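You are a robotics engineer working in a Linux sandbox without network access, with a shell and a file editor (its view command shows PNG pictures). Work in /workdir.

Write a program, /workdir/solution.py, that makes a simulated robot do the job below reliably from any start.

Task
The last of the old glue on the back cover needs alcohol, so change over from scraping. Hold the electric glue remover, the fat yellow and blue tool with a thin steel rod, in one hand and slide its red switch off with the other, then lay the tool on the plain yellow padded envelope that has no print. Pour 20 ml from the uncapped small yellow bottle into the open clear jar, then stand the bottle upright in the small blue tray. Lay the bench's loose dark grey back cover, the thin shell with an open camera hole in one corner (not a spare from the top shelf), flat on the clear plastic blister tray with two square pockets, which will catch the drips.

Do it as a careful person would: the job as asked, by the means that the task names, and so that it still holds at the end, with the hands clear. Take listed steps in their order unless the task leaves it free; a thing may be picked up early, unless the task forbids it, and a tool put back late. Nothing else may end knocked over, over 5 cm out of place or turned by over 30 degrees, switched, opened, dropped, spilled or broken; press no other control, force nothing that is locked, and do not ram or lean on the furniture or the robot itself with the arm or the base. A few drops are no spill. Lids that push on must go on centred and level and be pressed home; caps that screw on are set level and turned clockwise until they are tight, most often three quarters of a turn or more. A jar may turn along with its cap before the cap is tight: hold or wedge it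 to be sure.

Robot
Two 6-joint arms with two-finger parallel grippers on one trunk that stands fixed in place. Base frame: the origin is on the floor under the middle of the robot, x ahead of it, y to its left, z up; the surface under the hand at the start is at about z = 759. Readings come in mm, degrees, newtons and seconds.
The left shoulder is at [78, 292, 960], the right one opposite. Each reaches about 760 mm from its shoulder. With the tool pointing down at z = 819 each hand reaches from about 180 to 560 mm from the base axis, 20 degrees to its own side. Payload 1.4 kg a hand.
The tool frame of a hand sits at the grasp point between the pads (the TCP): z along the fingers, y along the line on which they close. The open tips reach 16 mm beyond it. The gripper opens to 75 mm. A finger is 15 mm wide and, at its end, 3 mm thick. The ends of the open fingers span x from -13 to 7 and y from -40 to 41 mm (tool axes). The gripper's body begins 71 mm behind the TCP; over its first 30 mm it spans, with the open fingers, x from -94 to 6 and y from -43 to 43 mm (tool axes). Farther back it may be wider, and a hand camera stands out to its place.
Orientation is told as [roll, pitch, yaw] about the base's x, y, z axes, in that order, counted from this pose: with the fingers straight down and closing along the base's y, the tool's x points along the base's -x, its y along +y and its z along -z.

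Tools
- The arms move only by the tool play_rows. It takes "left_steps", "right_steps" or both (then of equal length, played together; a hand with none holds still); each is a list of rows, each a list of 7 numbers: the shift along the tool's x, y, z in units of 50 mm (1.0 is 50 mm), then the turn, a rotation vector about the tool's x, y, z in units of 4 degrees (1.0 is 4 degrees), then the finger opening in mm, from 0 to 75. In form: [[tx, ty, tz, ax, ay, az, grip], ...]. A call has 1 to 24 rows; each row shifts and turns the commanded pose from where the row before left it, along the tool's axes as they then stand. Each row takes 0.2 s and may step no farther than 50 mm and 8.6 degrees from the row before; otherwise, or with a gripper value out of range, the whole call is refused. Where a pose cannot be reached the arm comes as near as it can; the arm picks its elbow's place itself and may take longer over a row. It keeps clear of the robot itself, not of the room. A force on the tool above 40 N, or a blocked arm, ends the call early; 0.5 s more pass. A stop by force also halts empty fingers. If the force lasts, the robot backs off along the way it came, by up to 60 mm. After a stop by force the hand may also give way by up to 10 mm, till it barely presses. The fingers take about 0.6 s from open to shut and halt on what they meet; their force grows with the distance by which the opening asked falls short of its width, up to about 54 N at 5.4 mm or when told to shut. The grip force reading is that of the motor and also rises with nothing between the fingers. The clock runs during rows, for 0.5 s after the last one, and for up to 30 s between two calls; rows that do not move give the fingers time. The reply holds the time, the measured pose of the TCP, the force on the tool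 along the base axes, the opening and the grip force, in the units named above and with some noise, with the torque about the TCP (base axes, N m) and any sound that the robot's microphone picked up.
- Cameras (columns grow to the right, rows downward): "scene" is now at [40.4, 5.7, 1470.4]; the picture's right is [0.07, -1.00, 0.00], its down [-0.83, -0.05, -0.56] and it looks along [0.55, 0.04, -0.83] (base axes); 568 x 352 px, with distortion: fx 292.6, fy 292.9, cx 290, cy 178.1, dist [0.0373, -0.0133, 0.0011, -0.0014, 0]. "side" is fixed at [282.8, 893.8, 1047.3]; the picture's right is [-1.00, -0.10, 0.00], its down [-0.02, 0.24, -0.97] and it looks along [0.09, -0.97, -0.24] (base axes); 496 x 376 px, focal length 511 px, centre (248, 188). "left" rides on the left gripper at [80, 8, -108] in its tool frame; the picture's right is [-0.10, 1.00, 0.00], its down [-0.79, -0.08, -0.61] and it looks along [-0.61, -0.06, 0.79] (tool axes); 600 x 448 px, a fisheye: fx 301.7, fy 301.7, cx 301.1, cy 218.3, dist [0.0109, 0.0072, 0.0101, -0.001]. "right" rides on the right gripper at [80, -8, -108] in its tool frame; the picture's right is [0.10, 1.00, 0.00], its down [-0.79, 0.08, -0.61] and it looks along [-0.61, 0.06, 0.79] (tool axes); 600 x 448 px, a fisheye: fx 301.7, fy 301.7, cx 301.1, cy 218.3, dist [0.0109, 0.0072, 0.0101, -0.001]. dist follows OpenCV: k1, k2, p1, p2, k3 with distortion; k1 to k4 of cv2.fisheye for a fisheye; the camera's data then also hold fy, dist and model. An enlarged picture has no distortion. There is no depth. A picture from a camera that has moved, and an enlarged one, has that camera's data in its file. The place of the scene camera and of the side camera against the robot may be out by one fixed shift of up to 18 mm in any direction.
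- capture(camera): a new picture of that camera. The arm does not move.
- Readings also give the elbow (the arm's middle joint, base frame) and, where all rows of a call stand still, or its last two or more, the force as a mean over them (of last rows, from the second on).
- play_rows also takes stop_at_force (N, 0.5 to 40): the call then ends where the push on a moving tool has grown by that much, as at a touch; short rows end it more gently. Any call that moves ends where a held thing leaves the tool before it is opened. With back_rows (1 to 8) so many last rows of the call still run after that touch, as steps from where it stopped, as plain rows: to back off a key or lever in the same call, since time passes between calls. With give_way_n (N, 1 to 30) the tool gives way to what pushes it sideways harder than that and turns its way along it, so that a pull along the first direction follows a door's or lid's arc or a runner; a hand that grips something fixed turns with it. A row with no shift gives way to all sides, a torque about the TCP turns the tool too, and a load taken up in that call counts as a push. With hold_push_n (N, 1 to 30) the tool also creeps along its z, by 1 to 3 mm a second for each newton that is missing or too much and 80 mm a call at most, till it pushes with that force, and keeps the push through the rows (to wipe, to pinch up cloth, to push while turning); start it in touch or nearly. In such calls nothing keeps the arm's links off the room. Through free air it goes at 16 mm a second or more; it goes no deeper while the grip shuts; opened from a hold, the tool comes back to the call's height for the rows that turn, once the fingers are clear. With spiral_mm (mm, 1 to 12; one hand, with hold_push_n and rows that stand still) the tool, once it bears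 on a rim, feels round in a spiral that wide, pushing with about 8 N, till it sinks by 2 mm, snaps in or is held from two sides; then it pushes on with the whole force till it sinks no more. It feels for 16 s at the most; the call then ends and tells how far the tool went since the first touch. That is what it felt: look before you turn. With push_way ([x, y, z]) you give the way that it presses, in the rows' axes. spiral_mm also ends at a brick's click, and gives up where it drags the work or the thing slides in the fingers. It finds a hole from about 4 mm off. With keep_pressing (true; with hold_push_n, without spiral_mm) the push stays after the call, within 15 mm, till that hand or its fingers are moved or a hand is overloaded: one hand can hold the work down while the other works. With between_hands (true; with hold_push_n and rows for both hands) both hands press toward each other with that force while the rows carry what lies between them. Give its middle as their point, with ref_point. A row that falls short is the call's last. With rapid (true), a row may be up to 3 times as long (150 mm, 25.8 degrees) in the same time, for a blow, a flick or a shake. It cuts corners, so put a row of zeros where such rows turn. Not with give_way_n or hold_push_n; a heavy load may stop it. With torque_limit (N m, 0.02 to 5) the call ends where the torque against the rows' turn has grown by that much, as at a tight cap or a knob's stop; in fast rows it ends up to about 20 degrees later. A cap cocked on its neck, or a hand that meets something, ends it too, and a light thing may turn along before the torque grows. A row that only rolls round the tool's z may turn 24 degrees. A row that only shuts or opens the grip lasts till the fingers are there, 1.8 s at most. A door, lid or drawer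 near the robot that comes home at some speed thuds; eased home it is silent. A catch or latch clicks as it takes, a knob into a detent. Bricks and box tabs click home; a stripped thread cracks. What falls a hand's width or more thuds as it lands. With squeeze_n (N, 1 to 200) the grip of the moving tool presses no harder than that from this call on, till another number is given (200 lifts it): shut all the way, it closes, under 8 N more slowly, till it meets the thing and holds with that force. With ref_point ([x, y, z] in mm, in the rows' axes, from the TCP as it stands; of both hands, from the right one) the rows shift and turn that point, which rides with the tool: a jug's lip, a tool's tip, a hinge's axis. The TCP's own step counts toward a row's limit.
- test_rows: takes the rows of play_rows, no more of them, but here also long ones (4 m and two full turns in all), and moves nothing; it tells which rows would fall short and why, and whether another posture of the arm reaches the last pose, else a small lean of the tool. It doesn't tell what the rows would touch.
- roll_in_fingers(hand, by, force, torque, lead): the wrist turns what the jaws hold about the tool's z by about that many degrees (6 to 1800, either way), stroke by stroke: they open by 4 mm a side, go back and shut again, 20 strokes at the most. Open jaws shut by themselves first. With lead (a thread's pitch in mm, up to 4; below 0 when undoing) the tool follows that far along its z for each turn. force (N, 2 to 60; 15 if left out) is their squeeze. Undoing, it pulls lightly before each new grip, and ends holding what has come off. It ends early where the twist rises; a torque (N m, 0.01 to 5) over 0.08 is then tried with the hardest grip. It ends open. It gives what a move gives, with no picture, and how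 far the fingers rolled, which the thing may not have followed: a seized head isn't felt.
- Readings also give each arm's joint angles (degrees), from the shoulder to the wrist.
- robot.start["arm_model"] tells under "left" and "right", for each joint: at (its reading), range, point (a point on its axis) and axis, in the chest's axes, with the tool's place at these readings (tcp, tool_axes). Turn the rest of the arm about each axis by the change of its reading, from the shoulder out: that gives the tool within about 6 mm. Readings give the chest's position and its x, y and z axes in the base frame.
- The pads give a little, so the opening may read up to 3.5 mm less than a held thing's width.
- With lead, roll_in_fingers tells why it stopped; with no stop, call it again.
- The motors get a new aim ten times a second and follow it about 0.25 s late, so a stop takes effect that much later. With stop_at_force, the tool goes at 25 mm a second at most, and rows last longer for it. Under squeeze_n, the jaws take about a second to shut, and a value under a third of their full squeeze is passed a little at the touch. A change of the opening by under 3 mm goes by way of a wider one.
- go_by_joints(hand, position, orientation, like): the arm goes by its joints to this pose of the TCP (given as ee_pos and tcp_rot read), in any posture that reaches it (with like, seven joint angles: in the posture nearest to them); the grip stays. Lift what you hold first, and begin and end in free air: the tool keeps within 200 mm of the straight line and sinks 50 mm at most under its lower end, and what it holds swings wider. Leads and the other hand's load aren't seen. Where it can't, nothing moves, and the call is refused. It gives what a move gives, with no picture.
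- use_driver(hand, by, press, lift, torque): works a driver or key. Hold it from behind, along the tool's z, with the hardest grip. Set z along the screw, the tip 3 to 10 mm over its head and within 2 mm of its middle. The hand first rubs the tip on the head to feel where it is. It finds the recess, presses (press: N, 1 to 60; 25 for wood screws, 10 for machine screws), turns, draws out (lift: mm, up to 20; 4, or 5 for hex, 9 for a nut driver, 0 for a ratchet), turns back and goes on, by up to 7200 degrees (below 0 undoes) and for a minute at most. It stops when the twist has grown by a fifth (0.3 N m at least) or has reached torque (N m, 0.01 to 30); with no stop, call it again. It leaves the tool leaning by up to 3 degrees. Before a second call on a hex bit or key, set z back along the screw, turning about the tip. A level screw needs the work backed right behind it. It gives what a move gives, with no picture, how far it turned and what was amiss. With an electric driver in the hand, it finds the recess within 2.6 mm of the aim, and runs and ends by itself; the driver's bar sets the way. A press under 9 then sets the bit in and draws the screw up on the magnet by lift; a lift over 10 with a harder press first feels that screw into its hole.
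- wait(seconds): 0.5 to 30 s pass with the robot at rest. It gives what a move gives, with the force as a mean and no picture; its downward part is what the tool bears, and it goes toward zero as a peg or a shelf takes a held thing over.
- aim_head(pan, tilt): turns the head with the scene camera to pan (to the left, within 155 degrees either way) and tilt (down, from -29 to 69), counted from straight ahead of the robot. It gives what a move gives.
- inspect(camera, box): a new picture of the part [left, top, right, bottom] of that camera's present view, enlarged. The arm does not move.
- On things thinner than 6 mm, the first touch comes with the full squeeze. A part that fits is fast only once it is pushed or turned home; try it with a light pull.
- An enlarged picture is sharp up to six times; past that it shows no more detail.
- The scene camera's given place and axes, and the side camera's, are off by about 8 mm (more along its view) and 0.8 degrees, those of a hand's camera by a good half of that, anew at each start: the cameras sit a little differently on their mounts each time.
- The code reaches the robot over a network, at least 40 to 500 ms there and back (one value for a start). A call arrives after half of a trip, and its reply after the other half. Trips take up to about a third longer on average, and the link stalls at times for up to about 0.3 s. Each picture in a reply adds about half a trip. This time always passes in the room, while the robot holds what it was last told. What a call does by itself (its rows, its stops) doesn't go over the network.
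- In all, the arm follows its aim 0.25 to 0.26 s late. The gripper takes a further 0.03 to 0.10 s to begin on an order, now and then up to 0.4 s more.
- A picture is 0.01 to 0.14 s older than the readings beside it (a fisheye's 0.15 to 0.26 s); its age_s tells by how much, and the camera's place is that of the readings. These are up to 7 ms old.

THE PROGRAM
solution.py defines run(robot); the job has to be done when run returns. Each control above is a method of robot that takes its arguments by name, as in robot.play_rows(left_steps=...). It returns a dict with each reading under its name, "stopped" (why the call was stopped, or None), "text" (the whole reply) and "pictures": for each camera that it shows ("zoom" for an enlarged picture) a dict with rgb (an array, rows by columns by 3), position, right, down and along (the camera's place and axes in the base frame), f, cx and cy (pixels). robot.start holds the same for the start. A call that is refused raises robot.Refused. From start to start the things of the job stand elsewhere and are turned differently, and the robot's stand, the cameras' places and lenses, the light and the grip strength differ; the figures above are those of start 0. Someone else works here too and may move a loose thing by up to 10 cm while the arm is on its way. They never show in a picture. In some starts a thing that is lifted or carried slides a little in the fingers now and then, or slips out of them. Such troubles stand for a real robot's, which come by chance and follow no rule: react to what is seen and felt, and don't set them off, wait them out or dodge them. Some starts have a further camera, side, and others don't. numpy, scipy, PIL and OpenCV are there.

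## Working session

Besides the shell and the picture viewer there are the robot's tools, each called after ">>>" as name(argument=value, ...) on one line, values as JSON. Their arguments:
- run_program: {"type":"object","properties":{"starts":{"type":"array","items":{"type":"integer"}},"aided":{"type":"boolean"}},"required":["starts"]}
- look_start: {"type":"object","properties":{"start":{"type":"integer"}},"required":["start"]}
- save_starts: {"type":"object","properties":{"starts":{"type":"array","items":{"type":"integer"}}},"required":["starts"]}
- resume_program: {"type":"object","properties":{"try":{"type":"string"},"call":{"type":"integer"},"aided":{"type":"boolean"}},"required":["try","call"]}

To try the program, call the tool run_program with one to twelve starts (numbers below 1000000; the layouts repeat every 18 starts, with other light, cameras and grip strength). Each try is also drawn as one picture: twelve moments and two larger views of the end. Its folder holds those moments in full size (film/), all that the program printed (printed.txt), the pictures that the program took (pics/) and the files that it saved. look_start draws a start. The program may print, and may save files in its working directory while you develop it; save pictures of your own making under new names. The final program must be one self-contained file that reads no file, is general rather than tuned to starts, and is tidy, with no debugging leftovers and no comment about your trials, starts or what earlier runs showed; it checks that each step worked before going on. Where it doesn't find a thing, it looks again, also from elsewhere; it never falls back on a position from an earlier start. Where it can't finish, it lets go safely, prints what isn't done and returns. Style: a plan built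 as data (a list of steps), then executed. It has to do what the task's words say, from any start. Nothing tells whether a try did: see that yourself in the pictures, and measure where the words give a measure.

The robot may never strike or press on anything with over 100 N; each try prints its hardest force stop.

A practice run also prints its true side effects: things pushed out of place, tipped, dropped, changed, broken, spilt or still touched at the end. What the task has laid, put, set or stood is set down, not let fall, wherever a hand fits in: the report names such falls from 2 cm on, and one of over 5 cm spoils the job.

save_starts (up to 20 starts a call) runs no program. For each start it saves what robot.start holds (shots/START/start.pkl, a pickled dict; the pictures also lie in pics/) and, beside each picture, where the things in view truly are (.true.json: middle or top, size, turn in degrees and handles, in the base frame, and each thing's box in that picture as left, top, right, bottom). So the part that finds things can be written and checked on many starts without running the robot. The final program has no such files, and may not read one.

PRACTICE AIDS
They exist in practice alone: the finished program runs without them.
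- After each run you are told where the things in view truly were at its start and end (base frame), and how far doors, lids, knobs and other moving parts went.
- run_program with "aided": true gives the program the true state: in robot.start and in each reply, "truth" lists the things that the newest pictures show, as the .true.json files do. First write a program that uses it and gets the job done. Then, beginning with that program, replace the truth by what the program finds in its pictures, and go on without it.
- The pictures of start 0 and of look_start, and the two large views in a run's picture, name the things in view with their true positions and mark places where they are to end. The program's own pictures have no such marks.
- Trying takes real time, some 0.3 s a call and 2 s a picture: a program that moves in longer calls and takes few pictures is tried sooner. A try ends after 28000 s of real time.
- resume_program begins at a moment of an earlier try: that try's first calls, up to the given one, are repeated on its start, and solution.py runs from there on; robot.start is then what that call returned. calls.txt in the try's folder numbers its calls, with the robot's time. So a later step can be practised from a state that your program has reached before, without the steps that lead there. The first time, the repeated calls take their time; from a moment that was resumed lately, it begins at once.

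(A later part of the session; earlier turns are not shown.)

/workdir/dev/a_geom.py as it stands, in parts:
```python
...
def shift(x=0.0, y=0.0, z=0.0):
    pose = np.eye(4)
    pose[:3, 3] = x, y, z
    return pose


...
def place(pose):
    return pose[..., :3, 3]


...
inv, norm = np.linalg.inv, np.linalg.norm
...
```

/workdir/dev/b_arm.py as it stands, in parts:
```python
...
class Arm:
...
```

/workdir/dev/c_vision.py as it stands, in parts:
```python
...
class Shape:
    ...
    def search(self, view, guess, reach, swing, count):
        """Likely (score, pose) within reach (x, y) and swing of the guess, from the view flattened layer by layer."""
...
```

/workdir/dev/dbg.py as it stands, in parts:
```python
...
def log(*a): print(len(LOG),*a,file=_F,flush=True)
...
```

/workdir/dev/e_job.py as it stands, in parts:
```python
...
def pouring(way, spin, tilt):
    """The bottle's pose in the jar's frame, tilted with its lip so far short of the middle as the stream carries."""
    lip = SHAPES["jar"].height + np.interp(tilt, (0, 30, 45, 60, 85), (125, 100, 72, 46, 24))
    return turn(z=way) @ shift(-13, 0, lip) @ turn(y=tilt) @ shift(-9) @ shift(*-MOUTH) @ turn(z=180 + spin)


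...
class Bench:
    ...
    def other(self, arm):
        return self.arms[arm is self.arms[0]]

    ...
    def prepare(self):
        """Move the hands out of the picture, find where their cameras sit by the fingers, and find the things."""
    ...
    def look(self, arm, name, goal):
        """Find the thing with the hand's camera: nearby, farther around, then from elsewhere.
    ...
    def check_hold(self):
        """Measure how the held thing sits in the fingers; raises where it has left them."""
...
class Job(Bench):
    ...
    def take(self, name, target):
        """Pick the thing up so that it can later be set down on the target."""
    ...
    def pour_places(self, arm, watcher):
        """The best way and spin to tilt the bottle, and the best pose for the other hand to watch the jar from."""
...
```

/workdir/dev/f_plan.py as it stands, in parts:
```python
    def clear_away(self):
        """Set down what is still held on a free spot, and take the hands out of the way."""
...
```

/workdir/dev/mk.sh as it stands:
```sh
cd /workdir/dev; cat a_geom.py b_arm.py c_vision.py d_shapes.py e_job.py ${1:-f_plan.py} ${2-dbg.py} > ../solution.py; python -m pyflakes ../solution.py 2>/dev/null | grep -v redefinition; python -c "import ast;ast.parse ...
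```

```bash
cd /workdir/runs; cat > /tmp/slides.py <<'E'
import glob,re,numpy as np
num=r'-?\d+\.?\d*(?:e[-+]?\d+)?'
nb=0
for f in sorted(glob.glob('*/log.txt')):
    held=None;prev=None;last=None;hadb=False
    for l in open(f):
        m=re.search(r">> take \['(\w+)'",l)
        if m: held=m.group(1);prev=None;hadb|=held=='bottle'
        m=re.search(r' mv (\w) (\w+) .* w (%s) (%s) t (%s)'%(num,num,num),l)
        if m and 3<float(m.group(3))<45 and float(m.group(4))>3: last=(m.group(2),m.group(3),m.group(4))
        m=re.search(r'^(\d+) +grip \[(.*?)\] z \[(.*?)\]',l)
        if m:
            p=np.array(m.group(2).split(),float);z=np.array(m.group(3).split(),float)
            if held=='bottle':
                ref=prev if prev is not None else (np.array([0,0,53.]),z)
                if np.linalg.norm(p-ref[0])>(7 if prev is not None else 11) or np.linalg.norm(z-ref[1])>7: print(f[:-8],m.group(1),held,'from',ref[0],'to',p,'turn %.0f'%np.linalg.norm(z-ref[1]),last,'first' if prev is None else '')
            prev=(p,z)
        if '!! check_hold' in l: print('   OUT',f[:-8],l.split()[0],held,last)
    nb+=hadb
print(nb,'logs with a bottle take')
E
python /tmp/slides.py
```

```text
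007_start2 111 bottle from [ 0.7  0.3 50.7] to [ 1.9  0.6 63.2] turn 2 ('travel', '34.5', '49.7') 
007_start3 111 bottle from [-0.9  1.1 51.1] to [-4.7  1.2 77.5] turn 5 ('travel', '33.2', '56.8') 
   OUT 007_start7 30 tool ('take', '34.7', '54.9')
007_start7 261 bottle from [ 1.7  1.  63.2] to [ 1.4  0.4 54.9] turn 1 ('travel', '34.2', '55.5') 
007_start7 348 bottle from [ 0.6  0.9 50.3] to [ 1.5  1.3 62.2] turn 1 ('settle', '34.4', '55.0') 
008_start14 145 bottle from [ 0.  0. 53.] to [ 1.5  0.6 64.2] turn 0 ('take', '34.0', '57.9') first
008_start14 196 bottle from [ 1.4  0.8 63.6] to [ 0.   0.5 51.7] turn 2 ('travel', '34.0', '57.1') 
008_start14 208 bottle from [ 0.   0.5 51.7] to [ 1.3  0.3 64.7] turn 3 ('travel', '34.0', '58.4') 
008_start6 230 bottle from [ 1.1  0.7 52.1] to [ 2.3  0.4 63. ] turn 1 ('settle', '34.6', '56.1') 
008_start7 117 bottle from [ 0.  0. 53.] to [ 1.3  0.4 64. ] turn 0 ('take', '34.6', '54.7') first
008_start7 126 bottle from [ 1.4  0.6 64.4] to [ 1.1  0.2 56.9] turn 0 ('travel', '34.6', '54.2') 
008_start7 168 bottle from [ 0.3  0.6 51.4] to [ 1.3  0.8 64.2] turn 1 ('settle', '34.6', '54.7') 
008_start8 157 bottle from [ 1.5  0.6 53.6] to [ 2.8  0.8 66.9] turn 2 ('settle', '34.1', '50.5') 
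008_start8 204 bottle from [ 3.   1.  66.9] to [ 1.4  0.8 53.9] turn 2 ('travel', '34.1', '50.8') 
009_start14 225 bottle from [-1.3 -0.  53.8] to [-0.2  0.2 65.1] turn 2 ('take', '34.7', '57.5') 
   OUT 009_start22 30 tool ('take', '34.7', '49.7')
009_start6 267 bottle from [-1.9  0.7 50.7] to [-0.9  0.9 62.5] turn 1 ('settle', '34.4', '57.0') 
   OUT 009_start9 37 tool ('take', '34.5', '57.1')
010_start14 160 bottle from [ 0.1  0.8 63.2] to [-1.   0.8 51. ] turn 1 ('tilt_by', '34.4', '58.0') 
010_start14 229 bottle from [-1.   0.9 51. ] to [ 0.   1.1 63.2] turn 1 ('travel', '34.3', '57.8') 
010_start20 149 bottle from [-1.2  0.8 49.2] to [-0.5  0.8 61.8] turn 1 ('tilt_by', '34.3', '49.5') 
010_start20 193 bottle from [-0.4  0.5 65.7] to [-1.1  0.8 49.7] turn 2 ('tilt_by', '34.3', '49.3') 
   OUT 010_start23 256 cover ('lower', '33.1', '57.1')
   OUT 010_start23 274 cover ('lower', '33.1', '57.1')
   OUT 010_start23 293 cover ('lower', '33.1', '57.1')
   OUT 010_start23 312 cover ('lower', '33.1', '57.1')
   OUT 010_start23 325 cover ('lower', '33.1', '57.1')
010_start6 223 bottle from [-1.7  0.6 50.4] to [-0.6  0.9 63.8] turn 1 ('settle', '34.5', '57.1') 
   OUT 010_start9 29 tool ('take', '34.4', '56.6')
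011_start21 179 bottle from [-0.6 -0.8 50.8] to [ 0.3 -0.8 63.6] turn 1 ('tilt_by', '33.7', '57.7') 
011_start23 194 bottle from [-2.7 -0.6 50.8] to [-2.  -0.5 63.3] turn 0 ('tilt_by', '34.4', '55.3') 
011_start26 150 bottle from [-1.9  0.8 49. ] to [-1.2  0.8 56.9] turn 2 ('tilt_by', '33.7', '50.8') 
011_start26 159 bottle from [-1.4  0.5 55.3] to [-0.9  0.8 63.2] turn 1 ('tilt_by', '33.7', '50.8') 
011_start28 125 bottle from [ 0.  0. 53.] to [ 1.6 -0.7 64.1] turn 0 ('take', '33.2', '51.6') first
013_start27 120 bottle from [ 0.  0. 53.] to [ 1.1 -0.3 64.5] turn 0 ('take', '34.7', '56.9') first
013_start29 114 bottle from [ 0.  0. 53.] to [ 0.8 -0.5 65.6] turn 0 ('take', '34.5', '51.6') first
013_start30 146 bottle from [-0.4  0.8 58.4] to [ 0.4  0.9 66.5] turn 1 ('settle', '33.2', '50.4') 
013_start30 154 bottle from [ 0.4  1.  67. ] to [-1.   0.8 53.7] turn 2 ('settle', '33.2', '50.2') 
013_start30 159 bottle from [-1.   0.8 53.7] to [ 0.2  0.9 65. ] turn 1 ('settle', '33.2', '49.7') 
014_start33 111 bottle from [ 0.  0. 53.] to [ 0.8 -0.5 65.1] turn 0 ('take', '33.5', '55.2') first
014_start34 147 bottle from [ 1.7  0.9 64.3] to [ 1.   0.6 49.8] turn 1 ('tilt_by', '33.2', '59.8') 
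014_start34 231 bottle from [ 1.   0.8 49.6] to [ 1.4  0.9 60.2] turn 1 ('travel', '32.8', '60.1') 
014_start35 147 bottle from [-1.   1.1 62.4] to [-2.6  0.2 52.5] turn 3 ('settle', '33.1', '57.1') 
014_start37 131 bottle from [-0.5 -0.  50.1] to [-0.2  0.5 59.9] turn 1 ('travel', '34.4', '54.9') 
014_start37 166 bottle from [-0.   0.1 61.8] to [ 0.1 -0.6 50.5] turn 2 ('tilt_by', '34.4', '54.7') 
014_start38 179 bottle from [-0.5  0.9 47.9] to [ 0.2  0.7 61.8] turn 0 ('tilt_by', '34.6', '49.8') 
014_start39 137 bottle from [-2.5 -0.  49.9] to [-1.4  0.2 62.9] turn 2 ('settle', '34.7', '58.0') 
   OUT 014_start40 286 cover ('grip', '37.4', '50.1')
014_start41 141 bottle from [ 1.6  1.  64. ] to [ 0.3  0.6 50.3] turn 2 ('settle', '34.0', '56.8') 
014_start41 146 bottle from [ 0.3  0.6 50.3] to [ 1.6  0.9 64.2] turn 2 ('settle', '34.0', '57.2') 
014_start41 151 bottle from [ 1.6  0.9 64.2] to [ 0.2  0.6 50.2] turn 2 ('tilt_by', '34.0', '57.9') 
014_start41 164 bottle from [ 0.2  0.7 50.3] to [ 1.3  0.7 62.7] turn 1 ('tilt_by', '34.0', '56.3') 
   OUT 015_start2 35 tool ('_c', '34.6', '49.8')
   OUT 015_start3 36 tool ('_c', '34.8', '58.2')
   OUT 015_start6 34 tool ('_c', '34.8', '57.5')
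   OUT 015_start8 33 tool ('_c', '34.6', '50.9')
   OUT 016_start42 36 tool ('take', '34.6', '57.3')
016_start42 225 bottle from [-1.4  0.4 52.1] to [-0.5  0.7 63.4] turn 1 ('tilt_by', '34.8', '56.6') 
016_start42 230 bottle from [-0.5  0.7 63.4] to [-1.4  0.4 52.1] turn 1 ('tilt_by', '34.8', '57.4') 
016_start42 235 bottle from [-1.4  0.4 52.1] to [-1.2 -0.4 62.3] turn 2 ('tilt_by', '34.8', '56.7') 
016_start42 283 bottle from [-1.2 -0.4 62.3] to [-3.5  0.4 52.1] turn 1 ('travel', '33.4', '57.4') 
016_start47 199 bottle from [-1.1  0.1 49.3] to [-0.7  1.1 60.9] turn 1 ('tilt_by', '34.6', '51.4') 
016_start47 250 bottle from [-0.7  1.1 60.9] to [-1.2 -0.2 49.4] turn 1 ('travel', '34.5', '51.4') 
016_start49 199 bottle from [-0.7  0.6 54. ] to [-0.   1.6 65.6] turn 1 ('tilt_by', '33.4', '55.2') 
016_start49 204 bottle from [-0.   1.6 65.6] to [-0.8  0.8 51.7] turn 1 ('tilt_by', '33.4', '55.0') 
016_start51 476 bottle from [ 0.3  0.5 51.9] to [ 0.9  0.8 61.7] turn 1 ('tilt_by', '34.6', '54.8') 
016_start51 531 bottle from [ 0.9  0.8 61.7] to [-0.1  0.4 52.4] turn 2 ('travel', '34.6', '55.2') 
017_start52 189 bottle from [-0.8  0.2 53. ] to [-0.3  0.9 62.8] turn 2 ('tilt_by', '33.5', '59.9') 
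017_start52 194 bottle from [-0.3  0.9 62.8] to [-0.8  0.4 53. ] turn 1 ('tilt_by', '33.5', '60.5') 
017_start55 167 bottle from [-3.9  0.3 57.3] to [-3.5  0.2 66.2] turn 1 ('tilt_by', '33.5', '54.7') 
017_start55 172 bottle from [-3.5  0.2 66.2] to [-3.9  0.3 57.3] turn 1 ('tilt_by', '33.5', '55.1') 
017_start55 177 bottle from [-3.9  0.3 57.3] to [-3.5  0.2 66. ] turn 1 ('tilt_by', '33.5', '55.4') 
017_start55 187 bottle from [-3.4  0.3 66. ] to [-3.8  0.3 56.7] turn 2 ('tilt_by', '33.5', '55.4') 
017_start56 197 bottle from [-0.2  0.5 50.7] to [ 0.4  0.5 59.1] turn 0 ('tilt_by', '34.4', '50.0') 
017_start56 202 bottle from [ 0.4  0.5 59.1] to [-0.3  0.4 50.5] turn 0 ('tilt_by', '34.4', '49.6') 
   OUT 017_start57 43 tool ('take', '34.4', '58.4')
017_start57 227 bottle from [-3.3 -0.2 49. ] to [-2.8  0.5 59.8] turn 0 ('tilt_by', '33.9', '53.3') 
017_start57 264 bottle from [-2.8  0.5 59.8] to [-3.7 -0.4 49.6] turn 1 ('travel', '33.8', '52.6') 
017_start60 154 bottle from [-0.4  0.2 53.3] to [ 0.3  0.2 64.4] turn 1 ('tilt_by', '33.8', '53.2') 
017_start60 159 bottle from [ 0.3  0.2 64.4] to [-0.4  0.2 53.4] turn 1 ('tilt_by', '33.8', '53.5') 
017_start60 177 bottle from [-0.4  0.4 53.4] to [ 0.4  0.4 64.5] turn 1 ('tilt_by', '33.8', '52.8') 
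017_start60 182 bottle from [ 0.4  0.4 64.5] to [-0.4  0.6 53.6] turn 1 ('tilt_by', '33.8', '53.5') 
017_start60 187 bottle from [-0.4  0.6 53.6] to [ 0.4  0.4 65. ] turn 1 ('tilt_by', '33.8', '53.0') 
017_start60 237 bottle from [ 0.2  0.1 64.8] to [-0.7  0.5 57. ] turn 5 ('travel', '33.0', '49.5') 
   OUT 022_start42 31 tool ('take', '35.2', '16.6')
022_start42 183 bottle from [-1.8  0.4 49.6] to [-0.9  0.6 60.7] turn 1 ('tilt_by', '34.6', '54.0') 
022_start42 188 bottle from [-0.9  0.6 60.7] to [-1.7  0.5 50.2] turn 1 ('tilt_by', '34.6', '54.6') 
022_start42 211 bottle from [-1.7  0.3 50. ] to [-1.2  0.2 60.5] turn 1 ('tilt_by', '34.6', '54.2') 
022_start42 252 bottle from [-1.2  0.2 60.5] to [-2.4  0.5 50.6] turn 1 ('travel', '33.9', '50.3') 
023_start22 170 bottle from [ 0.7  0.2 54.4] to [ 1.4 -0.6 65.5] turn 1 ('tilt_by', '33.2', '47.7') 
023_start22 185 bottle from [ 1.8  0.1 66.6] to [ 0.7  0.  54.3] turn 1 ('tilt_by', '33.2', '48.1') 
023_start22 190 bottle from [ 0.7  0.  54.3] to [ 1.6 -0.4 65.8] turn 0 ('tilt_by', '33.2', '47.8') 
023_start22 238 bottle from [ 1.6 -0.4 65.8] to [ 1.4  0.2 58.7] turn 1 ('travel', '33.5', '47.8') 
   OUT 023_start64 31 tool ('grip', '35.1', '14.4')
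023_start65 213 bottle from [-0.1  0.2 51.2] to [-0.   0.8 63.6] turn 1 ('tilt_by', '34.4', '49.6') 
023_start65 254 bottle from [-0.   0.8 63.6] to [-0.3 -0.1 52.2] turn 1 ('travel', '34.4', '48.6') 
023_start66 242 bottle from [-0.6  0.7 48.6] to [ 1.1  0.4 56.4] turn 4 ('travel', '33.1', '52.8') 
   OUT 023_start67 295 cover ('take', '37.3', '54.9')
027_start73 191 bottle from [-1.   0.4 51.7] to [-0.4  0.1 64.3] turn 0 ('tilt_by', '34.6', '52.2') 
027_start73 201 bottle from [-0.3  0.2 65. ] to [-1.   0.3 51.6] turn 0 ('tilt_by', '34.6', '52.3') 
027_start73 206 bottle from [-1.   0.3 51.6] to [-0.3 -0.3 63.7] turn 0 ('tilt_by', '34.6', '52.5') 
027_start73 247 bottle from [-0.3 -0.3 63.7] to [-1.4  0.5 51.9] turn 2 ('travel', '34.6', '51.9') 
   OUT 028_start77 37 tool ('take', '34.9', '15.2')
028_start77 225 bottle from [-1.3  0.3 49.8] to [-0.5  1.2 59.3] turn 2 ('tilt_by', '34.4', '54.2') 
028_start77 289 bottle from [-0.5  1.2 59.3] to [-3.2  0.5 50.1] turn 2 ('travel', '33.6', '49.6') 
028_start80 169 bottle from [-1.2  0.4 50.6] to [-1.  -0.  62.3] turn 1 ('tilt_by', '33.0', '48.7') 
028_start80 187 bottle from [-1.1 -0.3 64.1] to [-1.2  0.3 50.9] turn 1 ('tilt_by', '33.0', '48.9') 
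028_start80 197 bottle from [-1.2  0.3 50.7] to [-0.9  0.2 59.3] turn 1 ('tilt_by', '33.0', '48.7') 
028_start80 251 bottle from [-0.9  0.2 59.3] to [-1.6  0.6 51.3] turn 1 ('travel', '33.0', '49.1') 
028_start84 201 bottle from [ 0.3  0.3 54.1] to [ 0.8  0.1 63.5] turn 1 ('tilt_by', '33.2', '54.5') 
028_start84 206 bottle from [ 0.8  0.1 63.5] to [ 0.4  0.5 50.3] turn 1 ('tilt_by', '33.2', '54.5') 
028_start87 119 bottle from [-0.4  0.6 51.8] to [-0.3  0.8 66.8] turn 1 ('take', '35.3', '13.0') 
028_start87 173 bottle from [-0.6  0.5 66.9] to [ 0.2  0.4 76.2] turn 1 ('tilt_by', '34.6', '53.1') 
028_start87 254 bottle from [-1.2  0.9 76.7] to [-1.8  0.6 67. ] turn 2 ('travel', '34.0', '50.6') 
028_start89 172 bottle from [-0.   0.5 46.9] to [ 0.4  0.2 55.3] turn 1 ('tilt_by', '33.2', '54.7') 
028_start89 190 bottle from [ 0.5  0.2 54.7] to [ 0.2  0.7 46.9] turn 1 ('tilt_by', '33.2', '54.7') 
029_start91 193 bottle from [-0.4  0.3 48.5] to [-0.4 -0.6 60.3] turn 2 ('tilt_by', '34.2', '51.5') 
029_start91 241 bottle from [-0.4 -0.6 60.3] to [-1.   0.4 49. ] turn 1 ('travel', '34.2', '51.9') 
029_start94 185 bottle from [ 0.3  0.3 49.5] to [ 0.9 -0.2 60.2] turn 1 ('tilt_by', '33.8', '47.0') 
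029_start94 195 bottle from [ 1.  -0.2 61.6] to [ 0.4  0.4 49.8] turn 0 ('tilt_by', '33.8', '47.2') 
029_start94 200 bottle from [ 0.4  0.4 49.8] to [ 1.4  0.3 61.6] turn 1 ('tilt_by', '33.8', '46.8') 
029_start94 205 bottle from [ 1.4  0.3 61.6] to [ 0.4  0.4 49.7] turn 0 ('tilt_by', '33.7', '47.0') 
029_start95 112 bottle from [ 0.  0. 53.] to [-0.5  0.2 67.3] turn 0 ('take', '33.6', '16.4') first
029_start95 186 bottle from [-0.5  0.2 66.3] to [ 0.3  0.4 77.1] turn 1 ('tilt_by', '33.4', '54.9') 
029_start95 228 bottle from [ 0.3  0.4 77.1] to [-1.   0.1 66.7] turn 0 ('travel', '33.2', '54.0') 
   OUT 029_start95 277 cover ('take', '37.4', '56.9')
   OUT 029_start97 35 tool ('take', '35.4', '15.2')
029_start97 873 bottle from [ 0.  0. 53.] to [ 0.8  0.2 65.8] turn 0 ('take', '33.9', '15.0') first
029_start97 945 bottle from [ 0.6  0.2 65.5] to [ 1.3 -0.2 77.7] turn 0 ('tilt_by', '33.2', '52.8') 
029_start97 950 bottle from [ 1.3 -0.2 77.7] to [ 0.5  0.3 66.2] turn 1 ('tilt_by', '33.2', '53.2') 
029_start97 955 bottle from [ 0.5  0.3 66.2] to [ 1.2 -0.2 77.4] turn 1 ('tilt_by', '33.2', '53.3') 
029_start97 1001 bottle from [ 1.2 -0.2 77.4] to [ 0.9  0.3 65.6] turn 3 ('travel', '33.0', '52.8') 
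029_start98 185 bottle from [-0.8  0.2 46.9] to [-0.2 -0.2 56.6] turn 0 ('tilt_by', '33.6', '48.8') 
029_start98 190 bottle from [-0.2 -0.2 56.6] to [-0.9  0.2 47.2] turn 0 ('tilt_by', '33.6', '48.6') 
029_start98 195 bottle from [-0.9  0.2 47.2] to [-0.   0.8 56.7] turn 2 ('tilt_by', '33.6', '49.2') 
029_start98 242 bottle from [-0.   0.8 56.7] to [-1.4  0.2 47.6] turn 2 ('travel', '33.4', '48.6') 
   OUT 031_start92 37 tool ('_c', '35.0', '13.9')
   OUT 031_start95 32 tool ('_c', '35.0', '14.5')
   OUT 031_start97 32 tool ('_c', '35.0', '15.8')
   OUT 031_start97 50 tool ('take', '35.4', '11.9')
   OUT 031_start99 39 tool ('_c', '35.0', '14.0')
   OUT 032_start95 31 tool ('_c', '35.1', '14.5')
   OUT 032_start97 32 tool ('_c', '35.4', '15.8')
036_start102 205 bottle from [-1.8  0.1 53.3] to [-1.2 -0.4 64.7] turn 0 ('tilt_by', '33.2', '53.7') 
036_start102 245 bottle from [-1.2 -0.4 64.7] to [-3.6  0.2 56.7] turn 3 ('travel', '33.2', '53.6') 
036_start103 196 bottle from [-0.4  0.3 53.2] to [ 0.2  0.9 62.2] turn 1 ('tilt_by', '33.6', '52.8') 
036_start103 236 bottle from [ 0.2  0.9 62.2] to [-1.7  0.6 49.7] turn 2 ('travel', '33.2', '51.6') 
   OUT 036_start103 287 cover ('take', '37.3', '55.5')
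036_start107 116 bottle from [-0.9  0.1 48.5] to [ 1.8  0.4 61.7] turn 1 ('grip', '33.0', '55.0') 
036_start107 164 bottle from [ 2.3  0.4 65. ] to [ 3.1  0.1 73.4] turn 1 ('tilt_by', '33.0', '54.9') 
036_start107 188 bottle from [ 2.9  1.1 77.6] to [ 2.3  0.3 64.9] turn 1 ('tilt_by', '33.0', '54.9') 
036_start107 193 bottle from [ 2.3  0.3 64.9] to [ 3.1  0.1 73.4] turn 1 ('tilt_by', '33.0', '54.8') 
036_start108 195 bottle from [-1.   0.  51.3] to [-0.5 -0.3 62.5] turn 1 ('tilt_by', '34.4', '52.7') 
036_start108 236 bottle from [-0.5 -0.3 62.5] to [-1.6  0.3 51.8] turn 2 ('travel', '34.4', '51.6') 
036_start110 202 bottle from [-1.9  0.4 50.6] to [-1.1  0.2 62.1] turn 0 ('tilt_by', '34.3', '49.0') 
036_start110 207 bottle from [-1.1  0.2 62.1] to [-1.7  0.5 51. ] turn 1 ('tilt_by', '34.3', '48.4') 
036_start111 125 bottle from [ 0.1 -0.1 52.3] to [-0.5  0.5 89.8] turn 1 ('take', '31.8', '13.0') 
036_start111 151 bottle from [ 0.   0.6 90.7] to [ 0.3  0.7 99.8] turn 1 ('settle', '31.2', '56.3') 
036_start111 157 bottle from [ 0.3  0.7 99.8] to [-0.1  1.5 90.2] turn 1 ('settle', '31.2', '56.2') 
036_start111 188 bottle from [ 0.3  1.4 90.2] to [ 0.5  0.6 99.2] turn 1 ('tilt_by', '31.2', '56.5') 
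   OUT 036_start111 246 bottle ('tilt_by', '31.2', '56.1')
036_start112 133 bottle from [ 0.9  0.1 53. ] to [ 2.3  0.2 60.6] turn 2 ('travel', '33.2', '48.0') 
036_start112 161 bottle from [ 2.5  0.2 60.7] to [ 3.2  0.  71.9] turn 1 ('tilt_by', '33.2', '47.9') 
036_start112 166 bottle from [ 3.2  0.  71.9] to [ 2.5  0.2 60.6] turn 1 ('tilt_by', '33.2', '48.8') 
   OUT 037_start103 36 cover ('take', '4.9', '17.5')
038_start105 30 bottle from [ 0.  0. 53.] to [ 0.4 -0.2 83.3] turn 0 ('take', '33.9', '14.6') first
038_start111 28 bottle from [ 0.  0. 53.] to [-1.  -0.  83.9] turn 0 ('take', '34.7', '15.0') first
038_start99 32 bottle from [ 0.  0. 53.] to [-0.7 -0.1 82. ] turn 0 ('take', '35.1', '12.6') first
041_start129 195 bottle from [-0.6 -0.2 63.2] to [ 0.4 -0.5 75. ] turn 2 ('tilt_by', '34.4', '56.8') 
041_start129 244 bottle from [ 0.4 -0.5 75. ] to [-0.6 -0.2 63.1] turn 2 ('travel', '34.6', '56.1') 
   OUT 041_start129 289 cover ('take', '37.7', '15.7')
   OUT 041_start137 32 tool ('take', '35.2', '14.9')
   OUT 041_start137 54 tool ('take', '35.3', '15.4')
   OUT 041_start137 75 tool ('take', '35.1', '14.3')
041_start137 262 bottle from [-1.5  0.  50.2] to [-1.5  0.2 60. ] turn 1 ('tilt_by', '34.4', '49.7') 
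041_start137 304 bottle from [-1.5  0.2 60. ] to [-4.2 -0.2 50.4] turn 0 ('travel', '33.7', '46.0') 
129 logs with a bottle take
```

```bash
cd /workdir/runs; awk '/>> take \[.bottle/{p=1} />> meter/{p=0} p' 041_start129/log.txt | cut -c1-190 | head -50; grep -h "  # play_rows" */log.txt | sed 's/^[0-9]* *//; s/[0-9.]\+/N/g' | cut -c1-200 | sort | uniq -c | sort -rn | head -14
```

```text
99 >> take ['bottle', 'tray'] cpu 52 wall 208
99 >> approach ['bottle', 'tray'] cpu 52 wall 208
99 >> park ['left'] cpu 52 wall 208
100    mv l travel 7 at [259.5 469.3 984.7] lag [-0.5 -0.7 -0.3] [-0.2 -0.4 -0.5] F [-6.8, -4.7, -4.2] w 51.8 0.1 t 178.5
100 >> look ['right', 'bottle', ''] cpu 52 wall 210
101    mv r travel 12 at [ 336.3 -177.1  905. ] lag [0.  0.3 3. ] [ 0.6 -0.2 -0.7] F [0.5, 0.3, 1.9] w 74.5 0.1 t 184.1
102 see bottle spot 0.86 [ 420.  -125.2  758.3] tilt [ 0.6 -1.3] yaw -3.7 ('d', [-18.6, 12.0, -0.7])
103    mv r settle 4 at [ 412.9 -134.   882.9] lag [-0.  -0.3  2.5] [ 0.3 -0.3 -0.2] F [-6.9, -5.0, -0.4] w 74.5 0.0 t 187.2
104    mv r settle 1 at [ 421.4 -130.   881.7] lag [ 0.7 -1.2  3. ] [ 0.2 -0.6  0.3] F [-7.7, -6.2, 1.1] w 74.5 0.2 t 188.3
105 see bottle spot 1.00 [ 424.9 -130.9  750.7] tilt [-0.   0.1] yaw -4.0 ('d', [3.4, -2.4, -7.3])
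106    mv r settle 2 at [ 425.2 -128.8  845.4] lag [1.4 0.6 5.4] [ 0.3 -1.   0.2] F [0.1, 1.0, 1.1] w 74.5 0.0 t 190.5
107    mv r settle 1 at [ 424.  -130.2  838.6] lag [0.5 0.9 4.7] [ 0.1 -0.6  0.2] F [0.1, 1.1, 2.5] w 74.5 0.0 t 191.7
108 see bottle spot 0.86 [ 424.9 -129.5  751.2] tilt [ 0.1 -0.2] yaw -3.5 ('d', [-0.0, 1.2, 0.5])
109    mv r settle 1 at [ 426.2 -129.3  834.8] lag [1.8 1.5 5.7] [ 0.2 -0.9  0.2] F [1.1, 1.7, 0.4] w 74.5 0.1 t 193.6
110    mv r settle 1 at [ 424.2 -130.5  831.8] lag [1.  0.7 4.1] [ 0.1 -0.8  0.3] F [-4.9, -4.7, 1.6] w 74.5 0.0 t 194.8
111    mv r settle 1 at [ 423.9 -130.3  832. ] lag [-0.   0.3  3.1] [ 0.1 -0.6  0.2] F [-2.9, -3.1, 1.3] w 74.5 0.1 t 195.9
112    mv r settle 1 at [ 425.2 -129.8  832.7] lag [0.3 0.3 2.7] [ 0.1 -0.5  0.2] F [-1.6, 0.0, -0.1] w 74.5 0.1 t 197.0
113    mv r settle 4 at [ 426.1 -128.1  809.5] lag [1.5 2.  5.1] [ 0.3 -0.7  0.2] F [1.4, 2.1, 1.0] w 74.5 0.0 t 198.8
114    mv r settle 1 at [ 424.2 -129.4  804.5] lag [0.6 2.2 4.9] [ 0.5 -0.8  0.2] F [-0.5, -0.3, 1.8] w 74.5 0.1 t 199.9
115    mv r grip 3 at [ 423.5 -130.7  800.4] lag [-0.1  0.9  0.8] [ 0.1 -0.2  0.2] F [0.8, 1.3, 0.2] w 34.9 14.3 t 204.0
116    mv r take 5 at [ 420.3 -134.3  817. ] lag [-3.3 -2.7 -7.6] [-0.6  0.5  0.3] F [-0.1, 1.5, -2.8] w 34.9 14.8 t 205.9
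116 >> check_hold [] cpu 54 wall 230
117 see bottle check_hold 0.80 [ 419.4 -134.1  753.8] tilt [0.4 0.2] yaw 111.5 
117    grip [-0.6 -0.3 63.2] z [-31.6   0.8 -47.8] y [ 0.  57.3  1. ]
118    mv r take 4 at [ 423.1 -132.6  867.3] lag [-0.5 -1.  -7.3] [-0.9  0.8  0. ] F [-0.8, -0.1, -2.5] w 34.9 14.4 t 208.3
118 >> check_hold [] cpu 54 wall 233
119 see bottle check_hold 0.80 [ 421.8 -132.5  804.1] tilt [0.7 0.3] yaw 111.3 
119    grip [-0.6 -0.3 63.2] z [-31.6   0.9 -47.8] y [ 0.1 57.3  1. ]
119 >> pour [20] cpu 54 wall 235
119 >> look ['right', 'jar', ''] cpu 54 wall 235
121    mv r travel 38 at [315.9  37.5 939.2] lag [-0.7  0.3 -5.1] [-1.   0.1  0.5] F [3.7, 2.1, 0.8] w 34.9 14.3 t 218.7
122 see jar spot 0.85 [358.5 160.4 770.8] tilt [ 1. -4.] yaw -0.7 ('d', [-10.6, 13.2, 11.8])
123    mv r grip 3 at [315.9  37.8 937.9] lag [-0.7  0.6 -6.4] [-1.   0.1  0.4] F [3.8, 2.1, -0.8] w 34.4 56.6 t 221.4
123 >> check_hold [] cpu 55 wall 249
124 see bottle check_hold 0.80 [317.6  32.  875.2] tilt [-1.  5.] yaw -59.5 
124    grip [-0.6 -0.3 63. ] z [-31.7   0.8 -47.7] y [ 0.1 57.3  0.9]
125    mv r travel 14 at [390.3 129.9 928. ] lag [-0.3 -1.  -2.9] [-0.2  0.6  0.2] F [3.6, 3.7, 1.0] w 34.4 56.7 t 226.3
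126    mv l travel 10 at [320.8 387.3 919.5] lag [-0.3  2.4 -1. ] [0.2 0.4 0.4] F [-0.3, 0.9, 0.1] w 51.8 0.1 t 231.2
128 see jar watch 0.94 [362.6 127.7 772.3] tilt [-1.8  3.1] yaw -1.4 ('d', [1.3, -20.6, 9.0])
      8 # play_rows stopped in row N (left hand): the held thing left the tool; the commanded pose is now the measured one []
      7 # play_rows stopped in row N (right hand): the held thing left the tool; the commanded pose is now the measured one []
      6 # play_rows stopped in row N (right hand): the force on the tool passed its limit at N N (the readings are from after the stop); the commanded pose is now the measured one []
      1 # play_rows stopped in row N (right hand): the arm was blocked; the commanded pose is now the measured one []
      1 # play_rows stopped in row N (left hand): the force on the tool passed its limit at N N (the readings are from after the stop); the commanded pose is now the measured one []
```

```bash
cd /workdir/dev; cat > x_squeeze.py <<'E'


Step = namedtuple("Step", "text holding action arguments")
PLAN = []
GENTLE_TEST = SQUEEZE
_grip0 = Arm.grip
def _g(a, opening, **o):
    if 'squeeze_n' in o: o['squeeze_n'] = GENTLE_TEST
    return _grip0(a, opening, **o)
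Arm.grip = _g


def run(robot):
    job = Job(robot)
    job.prepare()
    out = []
    for cycle in range(6):
        stage = 'lift'
        try:
            job.take("bottle", "tray")
            first = place(inv(job.seat))[2]
            stage = 'carry'
            arm = job.hand
            way, spin, post = job.pour_places(arm, job.other(arm))
            job.look(arm, "jar", shift(z=-60) @ job.things["jar"] @ pouring(way, spin, 0) @ inv(job.seat))
            job.check_hold()
            out.append('%.0f>%.0f' % (first, place(inv(job.seat))[2]))
            stage = 'back'
            job.clear_away()
        except Trouble as t:
            out.append('[%s: %s]' % (stage, t))
            if 'not where' in str(t) or 'not to be seen' in str(t): break
            if job.held: job.clear_away()
    print(GENTLE_TEST, ' '.join(out))
E
sed 's/= SQUEEZE/= 200/' x_squeeze.py > /tmp/x_firm.py; sed 's/= SQUEEZE/= 15/' x_squeeze.py > /tmp/x_gentle.py; sh mk.sh /tmp/x_firm.py dbg.py
```

```text
(no output)
```

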